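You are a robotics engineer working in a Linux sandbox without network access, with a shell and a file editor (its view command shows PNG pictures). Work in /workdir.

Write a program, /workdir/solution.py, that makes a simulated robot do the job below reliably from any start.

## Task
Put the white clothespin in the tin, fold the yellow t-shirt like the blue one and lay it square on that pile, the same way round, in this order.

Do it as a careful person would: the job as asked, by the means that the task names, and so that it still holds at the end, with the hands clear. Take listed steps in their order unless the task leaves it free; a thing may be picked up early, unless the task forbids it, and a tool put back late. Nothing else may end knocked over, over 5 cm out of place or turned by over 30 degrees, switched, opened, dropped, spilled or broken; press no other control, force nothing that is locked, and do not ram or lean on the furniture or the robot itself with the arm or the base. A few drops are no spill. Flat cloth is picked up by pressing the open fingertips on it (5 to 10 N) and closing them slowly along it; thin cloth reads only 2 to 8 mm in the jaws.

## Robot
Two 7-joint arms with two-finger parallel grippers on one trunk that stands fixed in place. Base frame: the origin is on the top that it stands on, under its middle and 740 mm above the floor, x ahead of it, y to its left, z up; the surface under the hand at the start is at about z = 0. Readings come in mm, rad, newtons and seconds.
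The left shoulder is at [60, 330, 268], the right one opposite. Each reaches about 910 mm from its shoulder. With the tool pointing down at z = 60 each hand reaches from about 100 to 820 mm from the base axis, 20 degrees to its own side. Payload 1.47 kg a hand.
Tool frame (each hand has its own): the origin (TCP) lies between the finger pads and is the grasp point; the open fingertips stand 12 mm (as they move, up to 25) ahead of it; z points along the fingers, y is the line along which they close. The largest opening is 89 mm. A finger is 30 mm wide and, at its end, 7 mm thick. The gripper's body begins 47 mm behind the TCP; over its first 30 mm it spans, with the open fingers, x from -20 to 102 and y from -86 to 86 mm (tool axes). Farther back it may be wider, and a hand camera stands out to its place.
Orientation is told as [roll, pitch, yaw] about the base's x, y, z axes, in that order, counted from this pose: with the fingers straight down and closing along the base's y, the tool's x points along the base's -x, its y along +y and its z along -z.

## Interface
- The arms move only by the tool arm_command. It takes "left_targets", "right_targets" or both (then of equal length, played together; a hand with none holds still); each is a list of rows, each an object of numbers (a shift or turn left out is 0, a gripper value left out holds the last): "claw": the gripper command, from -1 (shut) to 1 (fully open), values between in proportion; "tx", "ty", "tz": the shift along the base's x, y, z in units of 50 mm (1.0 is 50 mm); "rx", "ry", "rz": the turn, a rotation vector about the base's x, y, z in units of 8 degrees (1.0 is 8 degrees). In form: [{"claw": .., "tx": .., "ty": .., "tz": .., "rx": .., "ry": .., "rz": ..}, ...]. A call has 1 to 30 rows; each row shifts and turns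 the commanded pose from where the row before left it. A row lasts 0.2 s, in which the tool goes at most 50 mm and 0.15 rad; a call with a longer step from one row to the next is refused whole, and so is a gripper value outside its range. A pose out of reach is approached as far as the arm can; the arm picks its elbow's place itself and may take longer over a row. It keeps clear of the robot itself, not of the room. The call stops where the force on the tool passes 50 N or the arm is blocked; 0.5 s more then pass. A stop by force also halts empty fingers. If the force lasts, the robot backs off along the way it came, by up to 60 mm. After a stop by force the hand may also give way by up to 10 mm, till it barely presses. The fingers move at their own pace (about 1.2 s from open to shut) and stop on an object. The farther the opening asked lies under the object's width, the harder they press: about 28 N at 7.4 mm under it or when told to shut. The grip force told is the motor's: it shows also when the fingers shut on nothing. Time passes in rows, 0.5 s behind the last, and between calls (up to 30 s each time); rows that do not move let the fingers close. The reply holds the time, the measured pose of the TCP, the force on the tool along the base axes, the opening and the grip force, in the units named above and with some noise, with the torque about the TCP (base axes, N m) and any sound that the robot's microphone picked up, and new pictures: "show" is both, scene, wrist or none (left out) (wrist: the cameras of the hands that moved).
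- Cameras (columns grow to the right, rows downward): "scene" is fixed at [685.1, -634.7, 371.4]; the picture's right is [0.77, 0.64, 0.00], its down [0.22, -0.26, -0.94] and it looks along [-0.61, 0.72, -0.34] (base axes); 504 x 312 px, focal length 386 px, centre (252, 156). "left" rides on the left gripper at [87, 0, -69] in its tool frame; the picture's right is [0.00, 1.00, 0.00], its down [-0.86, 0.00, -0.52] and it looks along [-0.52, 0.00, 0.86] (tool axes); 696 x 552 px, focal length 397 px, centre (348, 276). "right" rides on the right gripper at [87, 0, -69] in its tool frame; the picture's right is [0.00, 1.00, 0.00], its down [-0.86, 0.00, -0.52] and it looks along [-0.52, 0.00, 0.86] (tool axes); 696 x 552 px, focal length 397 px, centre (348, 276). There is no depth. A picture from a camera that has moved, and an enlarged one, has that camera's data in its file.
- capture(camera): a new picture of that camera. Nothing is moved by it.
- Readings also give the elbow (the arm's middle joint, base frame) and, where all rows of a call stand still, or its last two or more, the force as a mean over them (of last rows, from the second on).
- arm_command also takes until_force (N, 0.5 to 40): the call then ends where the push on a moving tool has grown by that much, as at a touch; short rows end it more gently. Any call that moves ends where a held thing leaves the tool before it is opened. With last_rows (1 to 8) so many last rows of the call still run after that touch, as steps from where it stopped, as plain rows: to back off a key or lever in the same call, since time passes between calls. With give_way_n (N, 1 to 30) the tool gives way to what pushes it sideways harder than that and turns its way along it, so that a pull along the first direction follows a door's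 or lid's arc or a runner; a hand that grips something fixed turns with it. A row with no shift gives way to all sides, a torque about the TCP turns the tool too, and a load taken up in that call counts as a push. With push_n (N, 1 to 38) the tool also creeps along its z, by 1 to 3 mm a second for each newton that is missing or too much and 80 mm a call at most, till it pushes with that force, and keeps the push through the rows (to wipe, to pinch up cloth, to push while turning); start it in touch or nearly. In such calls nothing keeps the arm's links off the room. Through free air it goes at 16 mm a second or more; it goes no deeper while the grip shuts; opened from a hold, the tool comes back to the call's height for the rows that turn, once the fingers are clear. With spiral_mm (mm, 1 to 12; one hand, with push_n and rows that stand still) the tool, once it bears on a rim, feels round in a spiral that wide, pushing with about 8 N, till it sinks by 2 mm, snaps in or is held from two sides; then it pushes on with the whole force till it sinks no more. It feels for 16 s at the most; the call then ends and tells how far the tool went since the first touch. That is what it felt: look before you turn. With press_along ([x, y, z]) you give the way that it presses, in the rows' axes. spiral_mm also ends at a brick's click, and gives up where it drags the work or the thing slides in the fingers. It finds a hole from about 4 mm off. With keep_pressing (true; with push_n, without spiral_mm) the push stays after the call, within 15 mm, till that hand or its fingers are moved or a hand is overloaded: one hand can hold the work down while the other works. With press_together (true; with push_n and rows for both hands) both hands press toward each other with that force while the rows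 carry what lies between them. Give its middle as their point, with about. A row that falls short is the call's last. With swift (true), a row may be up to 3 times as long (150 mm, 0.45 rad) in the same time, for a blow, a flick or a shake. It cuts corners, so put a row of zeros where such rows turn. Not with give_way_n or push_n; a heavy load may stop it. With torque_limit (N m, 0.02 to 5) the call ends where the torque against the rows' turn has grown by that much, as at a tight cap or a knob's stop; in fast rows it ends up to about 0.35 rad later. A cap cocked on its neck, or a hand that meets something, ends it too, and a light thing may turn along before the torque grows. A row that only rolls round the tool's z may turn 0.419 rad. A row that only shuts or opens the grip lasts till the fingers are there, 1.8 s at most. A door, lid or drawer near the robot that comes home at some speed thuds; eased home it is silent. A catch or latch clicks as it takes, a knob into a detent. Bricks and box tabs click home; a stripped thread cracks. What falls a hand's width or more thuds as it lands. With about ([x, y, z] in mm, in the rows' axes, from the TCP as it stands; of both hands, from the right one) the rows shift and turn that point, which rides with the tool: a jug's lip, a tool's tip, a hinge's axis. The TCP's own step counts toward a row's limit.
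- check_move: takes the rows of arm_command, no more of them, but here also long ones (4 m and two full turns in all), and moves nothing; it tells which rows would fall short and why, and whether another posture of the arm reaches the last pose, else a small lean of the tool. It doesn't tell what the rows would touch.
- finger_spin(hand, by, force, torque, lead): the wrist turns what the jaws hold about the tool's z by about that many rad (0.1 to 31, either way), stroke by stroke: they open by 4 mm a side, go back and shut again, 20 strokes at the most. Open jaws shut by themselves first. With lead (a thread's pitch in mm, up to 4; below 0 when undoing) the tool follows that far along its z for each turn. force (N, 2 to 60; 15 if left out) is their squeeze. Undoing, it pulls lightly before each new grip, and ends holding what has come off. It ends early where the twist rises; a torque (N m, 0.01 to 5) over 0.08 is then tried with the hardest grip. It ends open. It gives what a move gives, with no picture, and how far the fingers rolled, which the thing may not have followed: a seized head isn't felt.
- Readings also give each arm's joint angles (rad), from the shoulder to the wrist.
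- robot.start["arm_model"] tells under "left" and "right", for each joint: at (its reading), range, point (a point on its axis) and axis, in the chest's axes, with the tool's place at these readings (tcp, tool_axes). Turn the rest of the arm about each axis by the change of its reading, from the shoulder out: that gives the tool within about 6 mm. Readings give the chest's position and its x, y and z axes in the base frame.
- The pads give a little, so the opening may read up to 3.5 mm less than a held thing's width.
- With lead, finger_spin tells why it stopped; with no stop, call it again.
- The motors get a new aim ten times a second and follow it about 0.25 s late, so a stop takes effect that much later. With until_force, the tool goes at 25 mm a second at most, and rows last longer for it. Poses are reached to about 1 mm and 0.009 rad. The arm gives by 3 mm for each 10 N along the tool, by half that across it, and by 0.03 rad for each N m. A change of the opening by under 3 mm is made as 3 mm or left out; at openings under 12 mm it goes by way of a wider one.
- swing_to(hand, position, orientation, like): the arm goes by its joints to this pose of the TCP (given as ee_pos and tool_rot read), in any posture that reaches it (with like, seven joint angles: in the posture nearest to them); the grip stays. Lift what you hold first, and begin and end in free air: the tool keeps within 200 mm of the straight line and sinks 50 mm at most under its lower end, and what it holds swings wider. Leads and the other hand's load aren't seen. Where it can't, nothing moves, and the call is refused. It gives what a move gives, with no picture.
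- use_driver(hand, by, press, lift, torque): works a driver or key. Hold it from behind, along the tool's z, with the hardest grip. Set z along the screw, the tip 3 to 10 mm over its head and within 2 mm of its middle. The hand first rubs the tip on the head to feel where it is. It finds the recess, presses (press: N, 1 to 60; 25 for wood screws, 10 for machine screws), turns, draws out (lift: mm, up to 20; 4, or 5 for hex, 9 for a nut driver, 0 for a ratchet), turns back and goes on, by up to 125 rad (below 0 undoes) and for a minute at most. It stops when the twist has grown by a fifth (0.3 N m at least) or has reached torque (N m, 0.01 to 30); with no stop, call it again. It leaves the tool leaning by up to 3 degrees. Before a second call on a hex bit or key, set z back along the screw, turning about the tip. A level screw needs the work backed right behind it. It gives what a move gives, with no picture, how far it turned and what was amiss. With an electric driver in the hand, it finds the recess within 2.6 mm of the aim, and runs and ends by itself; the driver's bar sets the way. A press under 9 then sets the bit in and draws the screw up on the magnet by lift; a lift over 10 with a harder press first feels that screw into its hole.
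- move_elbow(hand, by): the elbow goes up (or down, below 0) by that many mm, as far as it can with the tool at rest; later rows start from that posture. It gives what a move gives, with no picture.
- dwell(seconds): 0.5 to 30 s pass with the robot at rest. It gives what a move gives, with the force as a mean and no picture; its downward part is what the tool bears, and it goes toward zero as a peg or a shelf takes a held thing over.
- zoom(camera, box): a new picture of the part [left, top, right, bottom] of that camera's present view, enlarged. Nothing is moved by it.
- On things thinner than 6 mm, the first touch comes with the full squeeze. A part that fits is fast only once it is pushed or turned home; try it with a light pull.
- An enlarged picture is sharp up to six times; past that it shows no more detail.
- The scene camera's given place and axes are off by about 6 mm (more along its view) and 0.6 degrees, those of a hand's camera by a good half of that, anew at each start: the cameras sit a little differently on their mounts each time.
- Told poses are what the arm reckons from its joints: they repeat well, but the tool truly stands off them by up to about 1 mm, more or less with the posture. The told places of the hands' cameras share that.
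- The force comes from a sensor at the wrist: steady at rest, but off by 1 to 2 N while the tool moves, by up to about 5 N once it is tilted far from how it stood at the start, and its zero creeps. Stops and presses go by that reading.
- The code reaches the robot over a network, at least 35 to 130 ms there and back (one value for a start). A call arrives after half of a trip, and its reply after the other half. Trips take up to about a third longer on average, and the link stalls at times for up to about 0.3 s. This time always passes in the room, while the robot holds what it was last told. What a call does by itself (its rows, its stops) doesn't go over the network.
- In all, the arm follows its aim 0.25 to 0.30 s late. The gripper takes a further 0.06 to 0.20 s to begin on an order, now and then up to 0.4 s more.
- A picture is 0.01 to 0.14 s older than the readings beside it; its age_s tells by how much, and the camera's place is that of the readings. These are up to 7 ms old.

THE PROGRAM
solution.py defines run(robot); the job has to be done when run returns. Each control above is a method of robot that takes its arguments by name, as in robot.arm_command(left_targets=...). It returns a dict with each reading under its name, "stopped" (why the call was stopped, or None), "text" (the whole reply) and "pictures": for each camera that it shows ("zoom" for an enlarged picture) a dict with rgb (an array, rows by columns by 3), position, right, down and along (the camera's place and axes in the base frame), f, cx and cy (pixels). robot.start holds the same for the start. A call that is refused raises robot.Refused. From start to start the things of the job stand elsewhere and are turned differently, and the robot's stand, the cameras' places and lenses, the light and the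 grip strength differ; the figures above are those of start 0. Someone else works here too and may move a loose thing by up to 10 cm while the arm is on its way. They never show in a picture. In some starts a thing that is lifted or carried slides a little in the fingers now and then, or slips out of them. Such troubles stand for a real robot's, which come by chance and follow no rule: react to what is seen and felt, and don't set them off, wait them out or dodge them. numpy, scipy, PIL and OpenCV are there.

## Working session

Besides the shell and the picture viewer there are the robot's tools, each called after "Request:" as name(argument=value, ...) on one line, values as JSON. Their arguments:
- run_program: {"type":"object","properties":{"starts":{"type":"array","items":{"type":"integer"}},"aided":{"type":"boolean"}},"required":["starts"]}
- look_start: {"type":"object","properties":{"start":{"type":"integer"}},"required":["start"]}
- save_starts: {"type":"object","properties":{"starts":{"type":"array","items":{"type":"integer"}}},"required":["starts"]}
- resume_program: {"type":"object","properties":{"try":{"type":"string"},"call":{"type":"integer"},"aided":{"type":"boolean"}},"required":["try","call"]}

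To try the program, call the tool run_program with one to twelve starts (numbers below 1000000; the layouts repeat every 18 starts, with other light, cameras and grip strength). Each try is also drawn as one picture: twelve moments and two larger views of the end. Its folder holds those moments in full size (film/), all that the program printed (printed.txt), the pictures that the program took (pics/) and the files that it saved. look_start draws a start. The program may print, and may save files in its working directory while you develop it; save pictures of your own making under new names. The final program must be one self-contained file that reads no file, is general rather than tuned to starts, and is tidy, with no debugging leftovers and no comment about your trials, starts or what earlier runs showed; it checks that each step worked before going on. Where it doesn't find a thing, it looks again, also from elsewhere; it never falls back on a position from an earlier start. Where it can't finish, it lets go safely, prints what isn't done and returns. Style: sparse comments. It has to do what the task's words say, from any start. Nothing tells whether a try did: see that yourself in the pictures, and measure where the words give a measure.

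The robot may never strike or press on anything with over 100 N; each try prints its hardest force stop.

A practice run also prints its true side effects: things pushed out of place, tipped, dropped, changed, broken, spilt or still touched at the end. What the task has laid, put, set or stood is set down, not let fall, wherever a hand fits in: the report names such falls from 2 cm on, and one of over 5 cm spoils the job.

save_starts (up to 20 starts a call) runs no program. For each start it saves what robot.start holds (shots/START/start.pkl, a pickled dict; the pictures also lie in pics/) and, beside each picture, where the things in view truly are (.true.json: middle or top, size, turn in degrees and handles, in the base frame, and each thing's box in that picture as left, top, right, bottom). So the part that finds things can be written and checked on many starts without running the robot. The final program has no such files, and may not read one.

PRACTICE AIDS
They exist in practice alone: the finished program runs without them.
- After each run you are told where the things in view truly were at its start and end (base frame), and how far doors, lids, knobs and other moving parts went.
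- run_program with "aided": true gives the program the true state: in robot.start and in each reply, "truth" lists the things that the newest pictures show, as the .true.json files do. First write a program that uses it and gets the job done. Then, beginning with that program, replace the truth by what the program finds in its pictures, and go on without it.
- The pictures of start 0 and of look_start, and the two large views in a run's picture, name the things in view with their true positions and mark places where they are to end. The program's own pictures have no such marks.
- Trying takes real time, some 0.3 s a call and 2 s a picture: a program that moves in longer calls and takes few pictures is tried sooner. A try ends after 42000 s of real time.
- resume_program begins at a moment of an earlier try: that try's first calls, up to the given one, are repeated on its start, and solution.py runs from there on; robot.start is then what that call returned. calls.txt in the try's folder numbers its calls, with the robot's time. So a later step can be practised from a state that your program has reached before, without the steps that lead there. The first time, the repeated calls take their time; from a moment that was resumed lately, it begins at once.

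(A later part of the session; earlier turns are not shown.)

Request:
run_program(starts=[55,56,57,58,59,60,61,62,63,64,67,71], aided=true)

```text
start 55: the program ran to its end; ended at 170 s after 112 calls; force stops 0; side effects: none; picture: runs/013_start55/film.png
truly, at the start (base frame, mm): white clothespin middle [113.0, -159.0, 8.0], turned -128.0 degrees; tin top [211.0, 384.0, 4.0], turned -76.0 degrees; yellow t-shirt middle [366.0, 11.0, 2.0], its own corners (two of the hem, then the upper outer ends) [[116.0, 148.0, 2.0], [156.0, -183.0, 2.0], [511.0, -226.0, 3.0], [449.0, 275.0, 3.0]], the middle of its top edge [567.0, 35.0, 2.0], 100% lying open; folded blue t-shirt middle [453.0, 408.0, 31.0], turned -102.0 degrees; folded green t-shirt middle [451.0, 408.0, 10.0], turned -104.0 degrees; red tin middle [211.0, 384.0, 18.0], turned -76.0 degrees
truly, at the end (base frame, mm): white clothespin middle [202.0, 381.0, 12.0], turned -74.0 degrees; tin top [212.0, 383.0, 4.0], turned -76.0 degrees; yellow t-shirt middle [439.0, 413.0, 55.0], its own corners (two of the hem, then the upper outer ends) [[546.0, 428.0, 46.0], [522.0, 354.0, 50.0], [473.0, 381.0, 61.0], [475.0, 430.0, 50.0]], the middle of its top edge [545.0, 395.0, 43.0], 27% lying open; folded blue t-shirt middle [453.0, 408.0, 31.0], turned -102.0 degrees; folded green t-shirt middle [451.0, 408.0, 10.0], turned -104.0 degrees; drinking disc middle [325.0, -393.0, 11.0], turned -90.0 degrees; pink clothespin middle [235.0, 400.0, 12.0], turned -73.0 degrees; spout cup middle [185.0, -328.0, 14.0], turned -90.0 degrees; pump cover middle [170.0, -402.0, 15.0], turned -90.0 degrees; pump motor middle [175.0, -465.0, 11.0], turned -90.0 degrees; red tin middle [212.0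, 383.0, 18.0], turned -76.0 degrees; fountain bowl middle [260.0, -600.0, 30.0], turned -90.0 degrees; fountain leaflet middle [553.0, -650.0, 133.0], turned -90.0 degrees

start 56: the program ran to its end; ended at 166 s after 99 calls; force stops 0; side effects: none; picture: runs/013_start56/film.png
truly, at the start (base frame, mm): white clothespin middle [119.0, 121.0, 8.0], turned -5.0 degrees; tin top [117.0, 619.0, 4.0], turned -117.0 degrees; yellow t-shirt middle [416.0, 261.0, 2.0], its own corners (two of the hem, then the upper outer ends) [[166.0, 398.0, 2.0], [207.0, 67.0, 2.0], [561.0, 24.0, 3.0], [500.0, 525.0, 3.0]], the middle of its top edge [618.0, 285.0, 2.0], 100% lying open; folded blue t-shirt middle [455.0, 662.0, 31.0], turned -82.0 degrees; drinking disc middle [375.0, -143.0, 11.0], turned -90.0 degrees; folded green t-shirt middle [455.0, 671.0, 10.0], turned -84.0 degrees; spout cup middle [235.0, -78.0, 14.0], turned -90.0 degrees; pump cover middle [220.0, -152.0, 15.0], turned -90.0 degrees; red tin middle [117.0, 619.0, 18.0], turned -117.0 degrees
truly, at the end (base frame, mm): white clothespin middle [108.0, 622.0, 12.0], turned 62.0 degrees; tin top [117.0, 619.0, 4.0], turned -117.0 degrees; yellow t-shirt middle [441.0, 668.0, 53.0], its own corners (two of the hem, then the upper outer ends) [[536.0, 723.0, 47.0], [546.0, 636.0, 48.0], [490.0, 699.0, 47.0], [477.0, 658.0, 50.0]], the middle of its top edge [546.0, 685.0, 44.0], 28% lying open; folded blue t-shirt middle [455.0, 666.0, 31.0], turned -83.0 degrees; folded green t-shirt middle [455.0, 671.0, 10.0], turned -84.0 degrees; fountain bowl middle [310.0, -350.0, 30.0], turned -90.0 degrees; filter holder middle [375.0, -560.0, 11.0], turned -65.0 degrees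; foam sleeve middle [225.0, -563.0, 13.0], turned -90.0 degrees; pump motor middle [225.0, -215.0, 11.0], turned -90.0 degrees; drinking disc middle [375.0, -143.0, 11.0], turned -90.0 degrees; pink clothespin middle [144.0, 616.0, 12.0], turned -114.0 degrees; pump cover middle [220.0, -152.0, 15.0], turned -90.0 degrees; charcoal cartridge middle [225.0, -642.0, 8.0], turned -90.0 degrees; red tin middle [117.0, 619.0, 18.0], turned -117.0 degrees

start 57: the program ran to its end; ended at 167 s after 99 calls; force stops 0; side effects: none; picture: runs/013_start57/film.png
truly, at the start (base frame, mm): white clothespin middle [106.0, 104.0, 8.0], turned 3.0 degrees; tin top [134.0, 611.0, 4.0], turned -105.0 degrees; yellow t-shirt middle [416.0, 261.0, 2.0], its own corners (two of the hem, then the upper outer ends) [[166.0, 398.0, 2.0], [207.0, 67.0, 2.0], [561.0, 24.0, 3.0], [500.0, 525.0, 3.0]], the middle of its top edge [618.0, 285.0, 2.0], 100% lying open; folded blue t-shirt middle [448.0, 676.0, 31.0], turned -89.0 degrees; folded green t-shirt middle [447.0, 679.0, 10.0], turned -91.0 degrees; drinking disc middle [375.0, -143.0, 11.0], turned -90.0 degrees; spout cup middle [235.0, -78.0, 14.0], turned -90.0 degrees; pink clothespin middle [162.0, 614.0, 12.0], turned -102.0 degrees; red tin middle [134.0, 611.0, 18.0], turned -105.0 degrees; pump cover middle [220.0, -152.0, 15.0], turned -90.0 degrees; pump motor middle [225.0, -215.0, 11.0], turned -90.0 degrees
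truly, at the end (base frame, mm): white clothespin middle [127.0, 614.0, 12.0], turned 75.0 degrees; tin top [134.0, 611.0, 4.0], turned -105.0 degrees; yellow t-shirt middle [433.0, 679.0, 54.0], its own corners (two of the hem, then the upper outer ends) [[534.0, 722.0, 48.0], [533.0, 639.0, 49.0], [491.0, 698.0, 47.0], [468.0, 668.0, 51.0]], the middle of its top edge [540.0, 684.0, 43.0], 28% lying open; folded blue t-shirt middle [448.0, 677.0, 31.0], turned -89.0 degrees; fountain bowl middle [310.0, -350.0, 30.0], turned -90.0 degrees; fountain leaflet middle [604.0, -400.0, 133.0], turned -90.0 degrees; filter holder middle [375.0, -560.0, 11.0], turned -65.0 degrees; foam sleeve middle [225.0, -563.0, 13.0], turned -90.0 degrees; pump motor middle [225.0, -215.0, 11.0], turned -90.0 degrees; pink clothespin middle [162.0, 613.0, 12.0], turned -102.0 degrees; drinking disc middle [375.0, -143.0, 11.0], turned -90.0 degrees; pump cover middle [220.0, -152.0, 15.0], turned -90.0 degrees; red tin middle [134.0, 611.0, 18.0], turned -105.0 degrees; charcoal cartridge middle [225.0, -642.0, 8.0], turned -90.0 degrees

start 58: the program ran to its end; ended at 162 s after 105 calls; force stops 0; side effects: none; picture: runs/013_start58/film.png
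truly, at the start (base frame, mm): white clothespin middle [226.0, -291.0, 8.0], turned 0.0 degrees; yellow t-shirt middle [416.0, -39.0, 2.0], its own corners (two of the hem, then the upper outer ends) [[166.0, 98.0, 2.0], [206.0, -233.0, 2.0], [561.0, -276.0, 3.0], [499.0, 225.0, 3.0]], the middle of its top edge [617.0, -15.0, 2.0], 100% lying open; folded blue t-shirt middle [480.0, 376.0, 31.0], turned -85.0 degrees; folded green t-shirt middle [480.0, 382.0, 10.0], turned -87.0 degrees; red tin middle [223.0, 279.0, 18.0], turned -112.0 degrees; spout cup middle [235.0, -378.0, 14.0], turned -90.0 degrees; drinking disc middle [375.0, -443.0, 11.0], turned -90.0 degrees; pump cover middle [220.0, -452.0, 15.0], turned -90.0 degrees
truly, at the end (base frame, mm): white clothespin middle [213.0, 282.0, 12.0], turned 69.0 degrees; tin top [223.0, 279.0, 4.0], turned -112.0 degrees; yellow t-shirt middle [466.0, 380.0, 54.0], its own corners (two of the hem, then the upper outer ends) [[560.0, 447.0, 47.0], [572.0, 348.0, 48.0], [512.0, 351.0, 50.0], [484.0, 398.0, 68.0]], the middle of its top edge [578.0, 385.0, 43.0], 28% lying open; folded blue t-shirt middle [479.0, 377.0, 31.0], turned -85.0 degrees; folded green t-shirt middle [480.0, 382.0, 10.0], turned -87.0 degrees; drinking disc middle [375.0, -443.0, 11.0], turned -90.0 degrees; spout cup middle [235.0, -378.0, 14.0], turned -90.0 degrees; pump cover middle [220.0, -452.0, 15.0], turned -90.0 degrees; pump motor middle [225.0, -515.0, 11.0], turned -90.0 degrees; pink clothespin middle [250.0, 278.0, 12.0], turned -109.0 degrees; red tin middle [223.0, 279.0, 18.0], turned -112.0 degrees; fountain bowl middle [310.0, -650.0, 30.0], turned -90.0 degrees

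start 59: the program ran to its end; ended at 171 s after 103 calls; force stops 0; side effects: none; picture: runs/013_start59/film.png
truly, at the start (base frame, mm): white clothespin middle [45.0, 98.0, 8.0], turned -93.0 degrees; yellow t-shirt middle [416.0, 261.0, 2.0], its own corners (two of the hem, then the upper outer ends) [[166.0, 398.0, 2.0], [207.0, 67.0, 2.0], [561.0, 24.0, 3.0], [500.0, 525.0, 3.0]], the middle of its top edge [618.0, 285.0, 2.0], 100% lying open; folded blue t-shirt middle [488.0, 653.0, 31.0], turned -99.0 degrees; folded green t-shirt middle [486.0, 652.0, 10.0], turned -102.0 degrees; spout cup middle [235.0, -78.0, 14.0], turned -90.0 degrees; drinking disc middle [375.0, -143.0, 11.0], turned -90.0 degrees; pump cover middle [220.0, -152.0, 15.0], turned -90.0 degrees; pink clothespin middle [144.0, 608.0, 12.0], turned -87.0 degrees; red tin middle [118.0, 599.0, 18.0], turned -90.0 degrees; pump motor middle [225.0, -215.0, 11.0], turned -90.0 degrees
truly, at the end (base frame, mm): white clothespin middle [111.0, 599.0, 12.0], turned 89.0 degrees; tin top [118.0, 599.0, 4.0], turned -90.0 degrees; yellow t-shirt middle [474.0, 662.0, 54.0], its own corners (two of the hem, then the upper outer ends) [[577.0, 668.0, 53.0], [562.0, 602.0, 49.0], [537.0, 691.0, 54.0], [505.0, 638.0, 52.0]], the middle of its top edge [586.0, 656.0, 48.0], 27% lying open; folded blue t-shirt middle [488.0, 653.0, 31.0], turned -99.0 degrees; folded green t-shirt middle [486.0, 652.0, 10.0], turned -102.0 degrees; fountain bowl middle [310.0, -350.0, 30.0], turned -90.0 degrees; fountain leaflet middle [604.0, -400.0, 133.0], turned -90.0 degrees; filter holder middle [375.0, -560.0, 11.0], turned -65.0 degrees; foam sleeve middle [225.0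, -563.0, 13.0], turned -90.0 degrees; pump motor middle [225.0, -215.0, 11.0], turned -90.0 degrees; drinking disc middle [375.0, -143.0, 11.0], turned -90.0 degrees; pump cover middle [220.0, -152.0, 15.0], turned -90.0 degrees; charcoal cartridge middle [225.0, -642.0, 8.0], turned -90.0 degrees; pink clothespin middle [145.0, 609.0, 12.0], turned -87.0 degrees

start 60: the program ran to its end; ended at 150 s after 242 calls; force stops 0; side effects: none; picture: runs/013_start60/film.png
truly, at the start (base frame, mm): white clothespin middle [116.0, -228.0, 8.0], turned 18.0 degrees; yellow t-shirt middle [416.0, -39.0, 2.0], its own corners (two of the hem, then the upper outer ends) [[166.0, 98.0, 2.0], [206.0, -233.0, 2.0], [561.0, -276.0, 3.0], [499.0, 225.0, 3.0]], the middle of its top edge [617.0, -15.0, 2.0], 100% lying open; folded blue t-shirt middle [474.0, 380.0, 31.0], turned -88.0 degrees; folded green t-shirt middle [473.0, 384.0, 10.0], turned -91.0 degrees; red tin middle [234.0, 327.0, 18.0], turned -57.0 degrees; spout cup middle [235.0, -378.0, 14.0], turned -90.0 degrees; drinking disc middle [375.0, -443.0, 11.0], turned -90.0 degrees; pump cover middle [220.0, -452.0, 15.0], turned -90.0 degrees
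truly, at the end (base frame, mm): white clothespin middle [116.0, -228.0, 8.0], turned 18.0 degrees; yellow t-shirt middle [416.0, -39.0, 2.0], its own corners (two of the hem, then the upper outer ends) [[166.0, 98.0, 2.0], [206.0, -233.0, 2.0], [561.0, -276.0, 3.0], [499.0, 225.0, 3.0]], the middle of its top edge [617.0, -15.0, 2.0], 100% lying open; spout cup middle [235.0, -378.0, 14.0], turned -90.0 degrees; pump cover middle [220.0, -452.0, 15.0], turned -90.0 degrees; drinking disc middle [375.0, -443.0, 11.0], turned -90.0 degrees; pump motor middle [225.0, -515.0, 11.0], turned -90.0 degrees; fountain bowl middle [310.0, -650.0, 30.0], turned -90.0 degrees

start 61: the program ran to its end; ended at 158 s after 114 calls; force stops 0; side effects: none; picture: runs/013_start61/film.png
truly, at the start (base frame, mm): white clothespin middle [323.0, -314.0, 8.0], turned 24.0 degrees; yellow t-shirt middle [366.0, -89.0, 2.0], its own corners (two of the hem, then the upper outer ends) [[116.0, 48.0, 2.0], [156.0, -283.0, 2.0], [511.0, -326.0, 3.0], [449.0, 175.0, 3.0]], the middle of its top edge [567.0, -65.0, 2.0], 100% lying open; drinking disc middle [325.0, -493.0, 11.0], turned -90.0 degrees; spout cup middle [185.0, -428.0, 14.0], turned -90.0 degrees; folded blue t-shirt middle [407.0, 299.0, 31.0], turned -75.0 degrees; folded green t-shirt middle [405.0, 308.0, 10.0], turned -78.0 degrees; pump cover middle [170.0, -502.0, 15.0], turned -90.0 degrees
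truly, at the end (base frame, mm): white clothespin middle [54.0, 164.0, 12.0], turned 109.0 degrees; tin top [62.0, 167.0, 4.0], turned -71.0 degrees; yellow t-shirt middle [390.0, 302.0, 54.0], its own corners (two of the hem, then the upper outer ends) [[478.0, 349.0, 59.0], [495.0, 277.0, 49.0], [437.0, 271.0, 51.0], [434.0, 321.0, 62.0]], the middle of its top edge [495.0, 322.0, 44.0], 28% lying open; folded blue t-shirt middle [407.0, 299.0, 31.0], turned -75.0 degrees; folded green t-shirt middle [405.0, 308.0, 10.0], turned -78.0 degrees; drinking disc middle [325.0, -493.0, 11.0], turned -90.0 degrees; spout cup middle [185.0, -428.0, 14.0], turned -90.0 degrees; pump cover middle [170.0, -502.0, 15.0], turned -90.0 degrees; pump motor middle [175.0, -565.0, 11.0], turned -90.0 degrees; pink clothespin middle [84.0, 185.0, 12.0], turned -68.0 degrees; fountain bowl middle [260.0, -700.0, 30.0], turned -90.0 degrees

start 62: the program ran to its end; ended at 168 s after 510 calls; force stops 0; side effects: none; picture: runs/013_start62/film.png
truly, at the start (base frame, mm): white clothespin middle [93.0, -205.0, 8.0], turned -176.0 degrees; tin top [192.0, 470.0, 4.0], turned -72.0 degrees; yellow t-shirt middle [414.0, 74.0, 2.0], its own corners (two of the hem, then the upper outer ends) [[166.0, 215.0, 2.0], [202.0, -116.0, 2.0], [555.0, -164.0, 3.0], [500.0, 337.0, 3.0]], the middle of its top edge [616.0, 96.0, 2.0], 100% lying open; folded blue t-shirt middle [472.0, 470.0, 31.0], turned -94.0 degrees; folded green t-shirt middle [470.0, 469.0, 10.0], turned -97.0 degrees; pink clothespin middle [214.0, 488.0, 12.0], turned -69.0 degrees; red tin middle [192.0, 470.0, 18.0], turned -72.0 degrees
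truly, at the end (base frame, mm): white clothespin middle [95.0, -219.0, 8.0], turned -172.0 degrees; tin top [192.0, 470.0, 4.0], turned -72.0 degrees; yellow t-shirt middle [414.0, 74.0, 2.0], its own corners (two of the hem, then the upper outer ends) [[166.0, 215.0, 2.0], [202.0, -116.0, 2.0], [555.0, -164.0, 3.0], [500.0, 337.0, 3.0]], the middle of its top edge [616.0, 96.0, 2.0], 100% lying open; spout cup middle [235.0, -278.0, 14.0], turned -90.0 degrees; pump cover middle [220.0, -352.0, 15.0], turned -90.0 degrees; pump motor middle [225.0, -415.0, 11.0], turned -90.0 degrees; drinking disc middle [375.0, -343.0, 11.0], turned -90.0 degrees; fountain bowl middle [310.0, -550.0, 30.0], turned -90.0 degrees; fountain leaflet middle [603.0, -600.0, 133.0], turned -90.0 degrees

start 63: the program ran to its end; ended at 166 s after 101 calls; force stops 0; side effects: none; picture: runs/013_start63/film.png
truly, at the start (base frame, mm): white clothespin middle [333.0, -267.0, 8.0], turned -17.0 degrees; tin top [316.0, 323.0, 4.0], turned -84.0 degrees; yellow t-shirt middle [416.0, -39.0, 2.0], its own corners (two of the hem, then the upper outer ends) [[166.0, 98.0, 2.0], [206.0, -233.0, 2.0], [561.0, -276.0, 3.0], [499.0, 225.0, 3.0]], the middle of its top edge [617.0, -15.0, 2.0], 100% lying open; folded blue t-shirt middle [522.0, 342.0, 31.0], turned -75.0 degrees; pink clothespin middle [341.0, 335.0, 12.0], turned -81.0 degrees; red tin middle [316.0, 323.0, 18.0], turned -84.0 degrees; folded green t-shirt middle [520.0, 352.0, 10.0], turned -78.0 degrees; spout cup middle [235.0, -378.0, 14.0], turned -90.0 degrees; drinking disc middle [375.0, -443.0, 11.0], turned -90.0 degrees
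truly, at the end (base frame, mm): white clothespin middle [309.0, 324.0, 12.0], turned -84.0 degrees; tin top [316.0, 323.0, 4.0], turned -84.0 degrees; yellow t-shirt middle [510.0, 346.0, 55.0], its own corners (two of the hem, then the upper outer ends) [[593.0, 410.0, 45.0], [612.0, 337.0, 54.0], [559.0, 319.0, 52.0], [536.0, 379.0, 66.0]], the middle of its top edge [618.0, 371.0, 43.0], 27% lying open; folded blue t-shirt middle [522.0, 342.0, 31.0], turned -76.0 degrees; folded green t-shirt middle [520.0, 352.0, 10.0], turned -78.0 degrees; drinking disc middle [375.0, -443.0, 11.0], turned -90.0 degrees; spout cup middle [235.0, -378.0, 14.0], turned -90.0 degrees; pink clothespin middle [343.0, 336.0, 12.0], turned -80.0 degrees; pump cover middle [220.0, -452.0, 15.0], turned -90.0 degrees; red tin middle [316.0, 323.0, 18.0], turned -84.0 degrees; pump motor middle [225.0, -515.0, 11.0], turned -90.0 degrees; fountain bowl middle [310.0, -650.0, 30.0], turned -90.0 degrees

start 64: the program ran to its end; ended at 176 s after 97 calls; force stops 0; side effects: none; picture: runs/013_start64/film.png
truly, at the start (base frame, mm): white clothespin middle [348.0, 58.0, 8.0], turned -2.0 degrees; tin top [138.0, 601.0, 4.0], turned -125.0 degrees; yellow t-shirt middle [416.0, 261.0, 2.0], its own corners (two of the hem, then the upper outer ends) [[166.0, 398.0, 2.0], [207.0, 67.0, 2.0], [561.0, 24.0, 3.0], [499.0, 525.0, 3.0]], the middle of its top edge [617.0, 285.0, 2.0], 100% lying open; drinking disc middle [375.0, -143.0, 11.0], turned -90.0 degrees; spout cup middle [235.0, -78.0, 14.0], turned -90.0 degrees; folded blue t-shirt middle [486.0, 644.0, 31.0], turned -74.0 degrees; pump cover middle [220.0, -152.0, 15.0], turned -90.0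 degrees; folded green t-shirt middle [485.0, 653.0, 10.0], turned -77.0 degrees; pump motor middle [225.0, -215.0, 11.0], turned -90.0 degrees; red tin middle [138.0, 601.0, 18.0], turned -125.0 degrees
truly, at the end (base frame, mm): white clothespin middle [131.0, 606.0, 12.0], turned 56.0 degrees; tin top [138.0, 601.0, 4.0], turned -125.0 degrees; yellow t-shirt middle [475.0, 645.0, 54.0], its own corners (two of the hem, then the upper outer ends) [[560.0, 722.0, 47.0], [588.0, 638.0, 47.0], [515.0, 702.0, 52.0], [506.0, 641.0, 53.0]], the middle of its top edge [578.0, 671.0, 44.0], 27% lying open; folded blue t-shirt middle [486.0, 644.0, 31.0], turned -74.0 degrees; folded green t-shirt middle [485.0, 653.0, 10.0], turned -77.0 degrees; fountain bowl middle [310.0, -350.0, 30.0], turned -90.0 degrees; filter holder middle [375.0, -560.0, 11.0], turned -65.0 degrees; foam sleeve middle [225.0, -563.0, 13.0], turned -90.0 degrees; pump motor middle [225.0, -215.0, 11.0], turned -90.0 degrees; drinking disc middle [375.0, -143.0, 11.0], turned -90.0 degrees; pump cover middle [220.0, -152.0, 15.0], turned -90.0 degrees; pink clothespin middle [165.0, 594.0, 12.0], turned -122.0 degrees; charcoal cartridge middle [225.0, -642.0, 8.0], turned -90.0 degrees; red tin middle [138.0, 601.0, 18.0], turned -125.0 degrees

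start 67: the program ran to its end; ended at 217 s after 126 calls; force stops 0; side effects: none; picture: runs/013_start67/film.png
truly, at the start (base frame, mm): white clothespin middle [127.0, -146.0, 8.0], turned -7.0 degrees; yellow t-shirt middle [416.0, 61.0, 2.0], its own corners (two of the hem, then the upper outer ends) [[166.0, 198.0, 2.0], [207.0, -133.0, 2.0], [561.0, -176.0, 3.0], [499.0, 325.0, 3.0]], the middle of its top edge [617.0, 85.0, 2.0], 100% lying open; folded blue t-shirt middle [498.0, 461.0, 31.0], turned -79.0 degrees; folded green t-shirt middle [498.0, 470.0, 10.0], turned -82.0 degrees; red tin middle [223.0, 310.0, 18.0], turned -86.0 degrees; spout cup middle [235.0, -278.0, 14.0], turned -90.0 degrees; drinking disc middle [375.0, -343.0, 11.0], turned -90.0 degrees
truly, at the end (base frame, mm): white clothespin middle [213.0, 310.0, 12.0], turned 95.0 degrees; tin top [223.0, 310.0, 4.0], turned -86.0 degrees; yellow t-shirt middle [477.0, 462.0, 56.0], its own corners (two of the hem, then the upper outer ends) [[549.0, 514.0, 43.0], [569.0, 418.0, 46.0], [532.0, 479.0, 60.0], [507.0, 512.0, 53.0]], the middle of its top edge [579.0, 496.0, 43.0], 26% lying open; folded blue t-shirt middle [498.0, 462.0, 31.0], turned -80.0 degrees; folded green t-shirt middle [498.0, 470.0, 10.0], turned -82.0 degrees; drinking disc middle [375.0, -343.0, 11.0], turned -90.0 degrees; pump motor middle [225.0, -415.0, 11.0], turned -90.0 degrees; pump cover middle [220.0, -352.0, 15.0], turned -90.0 degrees; fountain bowl middle [310.0, -550.0, 30.0], turned -90.0 degrees; spout cup middle [235.0, -278.0, 14.0], turned -90.0 degrees; pink clothespin middle [248.0, 322.0, 12.0], turned -83.0 degrees; red tin middle [223.0, 310.0,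 18.0], turned -86.0 degrees

start 71: the program ran to its end; ended at 161 s after 96 calls; force stops 0; side effects: none; picture: runs/013_start71/film.png
truly, at the start (base frame, mm): white clothespin middle [160.0, 77.0, 8.0], turned -104.0 degrees; yellow t-shirt middle [416.0, 261.0, 2.0], its own corners (two of the hem, then the upper outer ends) [[166.0, 398.0, 2.0], [207.0, 67.0, 2.0], [561.0, 24.0, 3.0], [500.0, 525.0, 3.0]], the middle of its top edge [618.0, 285.0, 2.0], 100% lying open; folded blue t-shirt middle [494.0, 657.0, 31.0], turned -94.0 degrees; folded green t-shirt middle [492.0, 657.0, 10.0], turned -96.0 degrees; spout cup middle [235.0, -78.0, 14.0], turned -90.0 degrees; drinking disc middle [375.0, -143.0, 11.0], turned -90.0 degrees; red tin middle [179.0, 563.0, 18.0], turned -86.0 degrees; pump cover middle [220.0, -152.0, 15.0], turned -90.0 degrees
truly, at the end (base frame, mm): white clothespin middle [170.0, 563.0, 12.0], turned 95.0 degrees; tin top [179.0, 563.0, 4.0], turned -86.0 degrees; yellow t-shirt middle [479.0, 662.0, 55.0], its own corners (two of the hem, then the upper outer ends) [[576.0, 702.0, 44.0], [570.0, 618.0, 54.0], [537.0, 697.0, 58.0], [517.0, 658.0, 51.0]], the middle of its top edge [588.0, 666.0, 43.0], 28% lying open; folded blue t-shirt middle [494.0, 657.0, 31.0], turned -94.0 degrees; folded green t-shirt middle [492.0, 657.0, 10.0], turned -96.0 degrees; fountain bowl middle [310.0, -350.0, 30.0], turned -90.0 degrees; fountain leaflet middle [604.0, -400.0, 133.0], turned -90.0 degrees; filter holder middle [375.0, -560.0, 11.0], turned -65.0 degrees; foam sleeve middle [225.0, -563.0, 13.0], turned -90.0 degrees; pump motor middle [225.0, -215.0, 11.0], turned -90.0 degrees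; pink clothespin middle [204.0, 575.0, 12.0], turned -83.0 degrees; drinking disc middle [375.0, -143.0, 11.0], turned -90.0 degrees; pump cover middle [220.0, -152.0, 15.0], turned -90.0 degrees; charcoal cartridge middle [225.0, -642.0, 8.0], turned -90.0 degrees; red tin middle [179.0, 563.0, 18.0], turned -86.0 degrees
```

```bash
cd /workdir; ls runs | tail -30; cat dev/p3_arm.py dev/p4_pin.py
```

```text
006_start5
006_start6
006_start7
006_start8
006_start9
007_start4
008_start4
009_start4
010_start18
010_start23
010_start25
010_start32
012_start36
012_start41
012_start43
012_start48
012_start50
012_start52
013_start55
013_start56
013_start57
013_start58
013_start59
013_start60
013_start61
013_start62
013_start63
013_start64
013_start67
013_start71
# ---------------------------------------------------------------- motion

def claw(width):
    return float(np.clip(2 * width / OPEN - 1, -1, 1))


def row_count(pairs, step):
    return max(1, *(math.ceil(max(np.linalg.norm(b[0] - a[0]) / step,
                                  Rotation.from_matrix(b[1] @ a[1].T).magnitude() / 0.14)) for a, b in pairs))


def between(a, b, k):
    spin = Rotation.from_matrix(b[1] @ a[1].T).as_rotvec()
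    return a[0] + (b[0] - a[0]) * k, turn(spin * k) @ a[1], b[2]


def rows_along(start, poses):
    rows = []
    for a, b in zip([start] + poses, poses):
        step = (b[0] - a[0]) / 50
        spin = Rotation.from_matrix(b[1] @ a[1].T).as_rotvec() / math.radians(8)
        rows.append(dict(zip(("tx", "ty", "tz", "rx", "ry", "rz"), map(float, (*step, *spin)))))
        if b[2] is not None:
            rows[-1]["claw"] = claw(b[2])
    return rows


def polar(hand, pose):
    """Radius, bearing and height about the arm's own base, the wrist's twist and the tool's tilt."""
    p, R = pose[:2]
    d = outward(hand, p)
    heading = bearing(R[:, 0])
    tilt = Rotation.from_matrix(tool(heading).T @ R).as_rotvec()
    return np.array([np.linalg.norm(d), bearing(d), p[2], wrap(heading - bearing(d)), *tilt])


def from_polar(hand, c, width):
    xy = SHOULDER[hand][:2] + c[0] * np.array([math.cos(c[1]), math.sin(c[1])])
    return at(xy, c[2]), tool(c[1] + c[3]) @ turn(c[4:]), width


class Arms:
    """Poses are (TCP, rotation matrix, opening or None)."""

    def __init__(self, robot):
        self.robot = robot
        self.state = robot.start
        self.mount_errors = {hand: [] for hand in HANDS}

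    def note(self, reply):
        if "left_ee_pos" in reply:
            self.state = reply
        return reply

    def pose(self, hand):
        R = Rotation.from_euler("xyz", self.state[hand + "_tool_rot"]).as_matrix() @ DOWN
        return np.array(self.state[hand + "_ee_pos"], float), R, None

    def tip(self, hand):
        p, R, _ = self.pose(hand)
        return p + FINGERTIP * R[:, 2]

    def width(self, hand):
        return float(self.state[hand + "_grip_width"])

    def push(self, hand):
        return float(self.state[hand + "_contact_force"][2])

    def look(self, hand):
        picture = Picture(self.note(self.robot.capture(camera=hand))["pictures"][hand])
        error = picture.mount_error() if self.width(hand) > OPEN - 2 else None
        if error is not None:
            self.mount_errors[hand].append(error)
        if self.mount_errors[hand]:
            picture.position += picture.axes @ np.median(self.mount_errors[hand], 0)
        return picture

    def command(self, rows, **options):
        return self.note(self.robot.arm_command(**{h + "_targets": r for h, r in rows.items()}, **options))

    def grip(self, widths):
        self.command({h: [{"claw": claw(w)}] for h, w in widths.items()})

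    def play(self, paths, **options):
        """True if the paths were run to their ends."""
        rows = {h: rows_along(self.pose(h), path) for h, path in paths.items()}
        for i in range(0, max(map(len, rows.values())), 30):
            if self.command({h: r[i:i + 30] for h, r in rows.items()}, **options)["stopped"]:
                return False
        return all(np.linalg.norm(self.pose(h)[0] - path[-1][0]) < 12 for h, path in paths.items())

    def go(self, ways, step=45.0, **options):
        """Straight from pose to pose, the hands in step."""
        last = {h: self.pose(h) for h in ways}
        paths = {h: [] for h in ways}
        for goals in zip(*ways.values()):
            n = row_count(zip(last.values(), goals), step)
            for h, goal in zip(ways, goals):
                paths[h] += [between(last[h], goal, (i + 1) / n) for i in range(n)]
                last[h] = goal
        return self.play(paths, **options)

    def arc(self, hand, goal, n):
        a, b = polar(hand, self.pose(hand)), polar(hand, goal)
        twist = self.state[hand + "_joint angles"][6] * (1 if hand == "left" else -1)
        a[3] = twist + wrap(a[3] - twist)
        return [from_polar(hand, a + (b - a) * i / n, goal[2]) for i in range(n + 1)]

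    def swing(self, goals):
        """Round the arms' own bases, which keeps the wrists within their range."""
        n = 1
        while True:
            arcs = {h: self.arc(h, goal, n) for h, goal in goals.items()}
            if all(row_count(zip(arc, arc[1:]), 45) == 1 for arc in arcs.values()):
                return self.play({h: arc[1:] for h, arc in arcs.items()})
            n += 1

    def can_reach(self, hand, poses):
        """Whether the arm can swing to the first pose and go on through the others."""
        if max(stretch(hand, pose) for pose in poses) > 630 or abs(polar(hand, poses[0])[3]) > 2.95:
            return False
        rows = rows_along(self.pose(hand), self.arc(hand, poses[0], 4)[1:] + poses[1:])
        return "fall short" not in self.robot.check_move(**{hand + "_targets": rows})["text"]

    def rise(self, hands, height):
        low = {h: self.pose(h) for h in hands if self.tip(h)[2] < height - 5}
        if low:
            self.go({h: [(p + UP * (height - self.tip(h)[2]), R, None)] for h, (p, R, _) in low.items()})

    def park(self, *hands):
        goals = {h: (at(SHOULDER[h] * [1, 1.2, 1] + [290, 0, 0], 330), tool(0), OPEN) for h in hands}
        if any(np.linalg.norm(self.pose(h)[0] - goal[0]) > 10 for h, goal in goals.items()):
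            self.rise(hands, 130)
            self.swing(goals)

    def look_at(self, hand, target, distance, heading=None):
        """A picture from as straight above the target as the arm allows."""
        radial = bearing(outward(hand, target))
        for way in (radial,) if heading is None else (heading, radial):
            for pitch in (0.35, 0.55, 0.15, -0.05, -0.25, 0.75):
                pose = view_pose(target, way, distance, pitch)
                if self.can_reach(hand, [pose]):
                    self.rise([hand], min(130, pose[0][2] - FINGERTIP))
                    self.swing({hand: pose})
                    return self.look(hand)
        return None


# ---------------------------------------------------------------- searching

SURVEY = (
    {"left": (240, 330, 0.1), "right": (240, -200, 0.1)},
    {"left": (470, 480, 0.35), "right": (470, -30, 0.35)},
    {"left": (170, 90, 0.1), "right": (220, -450, 0.1)},
    {"left": (200, 600, 0.1), "right": (170, -60, 0.1)},
    {"left": (430, 660, 0.35), "right": (450, -400, 0.35)},
)


def search(arms, first, name, *finders):
    """Looks over the table from one place after another until every finder has its thing."""
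    found = [None] * len(finders)
    for i in range(len(SURVEY)):
        spots = SURVEY[(first + i) % len(SURVEY)]
        arms.rise(HANDS, 130)
        arms.swing({h: view_pose(at((x, y)), 0, 490, pitch) for h, (x, y, pitch) in spots.items()})
        for hand in HANDS:
            picture = arms.look(hand)
            found = [thing or find(picture) for thing, find in zip(found, finders)]
            if all(found):
                return found
    raise Failure("cannot find " + name)


def examine(arms, hand, find, target, distances, heading=None):
    """A closer look; from farther off if the thing isn't where it was."""
    for distance in distances:
        picture = arms.look_at(hand, target, distance, heading)
        thing = picture and find(picture)
        if thing:
            return thing
    return None


def other(hand):
    return HANDS[hand == "left"]


def distance_from(hand, xy):
    return float(np.linalg.norm(outward(hand, xy)))


# ---------------------------------------------------------------- the clothespin

PIN_GRIP = 4.0  # height of the fingertips over the pin's underside
PIN_CARRY = 56.0


def way_down(arms, hand, frame, floor, held):
    """Hovering and low pose with the jaws across the frame's heading, leaning only as the reach demands."""
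    radial = outward(hand, frame.origin)
    headings = sorted((frame.heading, frame.heading + math.pi), key=lambda a: abs(wrap(a - bearing(radial))))
    sense = 1 if np.linalg.norm(radial) > 400 else -1
    choices = itertools.product(np.arange(0, 0.65, 0.1), (0, 0.15, -0.15) if held else (0, 0.25, -0.25, 0.5, -0.5))
    for lean, skew in sorted(choices, key=lambda c: c[0] + 1.5 * abs(c[1])):
        for heading in headings:
            R = tilted(tool(heading + skew), radial, sense * lean)
            z = floor + PIN_GRIP + 10 * math.sin(lean)
            hover = tip_pose(at(frame.origin, PIN_CARRY), R, 0 if held else 60)
            low = tip_pose(at(frame.origin, z), R, 0 if held else 32 + 36 * abs(skew))
            margin = low[0] + at(unit(radial) * sense * 8, -4), R, low[2]
            if arms.can_reach(hand, [hover, low, margin]):
                return hover, low
    return None


def holds_pin(arms, hand):
    return 7 < arms.width(hand) < 28


def pick_pin(arms, hand, pin):
    for _ in range(3):
        poses = way_down(arms, hand, pin, 0, held=False)
        if poses is None:
            return False
        hover = poses[0]
        arms.swing({hand: (hover[0] + UP * 15, hover[1], 60)})
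        seen = find_pin(arms.look(hand))
        if seen is None:
            return False
        shift = at(seen.origin - pin.origin)
        if np.linalg.norm(shift) < 12 and abs(wrap(seen.heading - pin.heading, math.pi)) < 0.2:
            break
        pin = seen
    else:
        return False
    low, R, opening = poses[1]
    arms.go({hand: [(low + shift + UP * 32, R, opening)]})
    arms.go({hand: [(low + shift, R, opening)]}, step=4, until_force=5)
    if arms.push(hand) > 2.5:
        arms.go({hand: [(arms.pose(hand)[0] + UP * 4, R, None)]})
    arms.grip({hand: 0})
    arms.go({hand: [(hover[0] + shift, R, 0)]}, step=20)
    return holds_pin(arms, hand)


def set_pin_down(arms, hand, poses):
    """Lowers the pin until it bears and lets go; False if it met something on the way."""
    hover, low = poses
    arms.go({hand: [hover]})
    if arms.go({hand: [(low[0] + UP * 10, low[1], 0)]}, step=5, until_force=5):
        arms.go({hand: [(low[0] - UP * 4, low[1], 0)]}, step=2, until_force=3)
    landed = arms.pose(hand)[0][2] < low[0][2] + 15
    if landed:
        arms.grip({hand: arms.width(hand) + 11})
    arms.go({hand: [(hover[0], hover[1], None)]}, step=15)
    return landed


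def carry_to_tin(arms, hand, tin):
    for _ in range(4):
        poses = holds_pin(arms, hand) and way_down(arms, hand, tin.frame.moved(0, tin.lane), 4, held=True)
        if not poses:
            return
        arms.swing({hand: poses[0]})
        if not holds_pin(arms, hand):
            return
        seen = find_tin(arms.look(hand))
        if seen and np.linalg.norm(seen.frame.origin - tin.frame.origin) < 10 and set_pin_down(arms, hand, poses):
            return
        tin = examine(arms, hand, find_tin, at((seen or tin).frame.origin, 20), (250, 360)) or tin


def lay_pin_aside(arms, hand, xy):
    poses = way_down(arms, hand, Frame(xy, 0), 0, held=True)
    if poses:
        arms.swing({hand: poses[0]})
        set_pin_down(arms, hand, poses)


def pin_lies_in(pin, tin):
    return (abs(tin.frame.local(pin.origin)) < [tin.length / 2 - 25, tin.width / 2 - 4]).all()


def pin_is_in_tin(arms, hand, tin):
    for distance in (250, 340):
        picture = arms.look_at(hand, at(tin.frame.origin, 20), distance)
        pin, seen = (picture and find(picture) for find in (find_pin, find_tin))
        if pin and seen:
            return pin_lies_in(pin, seen)
    return False


def put_pin_in_tin(arms):
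    for attempt in range(7):
        pin, tin = search(arms, attempt // 2 * 2, "the white clothespin and the tin", find_pin, find_tin)
        places = pin.origin, tin.frame.origin
        hand = min(HANDS, key=lambda h: max(abs(distance_from(h, xy) - 420) for xy in places))
        if max(distance_from(hand, xy) for xy in places) > 800:
            hand = min(HANDS, key=lambda h: distance_from(h, pin.origin))
        arms.park(other(hand))
        if pin_lies_in(pin, tin) and pin_is_in_tin(arms, hand, tin):
            return
        in_reach = distance_from(hand, tin.frame.origin) <= 800
        if in_reach:
            tin = examine(arms, hand, find_tin, at(tin.frame.origin, 20), (250, 360))
        pin = tin and examine(arms, hand, find_pin, at(pin.origin, 10), (240, 360))
        if pin and pick_pin(arms, hand, pin):
            if in_reach:
                carry_to_tin(arms, hand, tin)
            if holds_pin(arms, hand) and arms.state[hand + "_grip_force"] > 3:
                lay_pin_aside(arms, hand, pin.origin if in_reach else (330, 0))
            elif pin_is_in_tin(arms, hand, tin):
                return
    raise Failure("the clothespin did not get into the tin")
```

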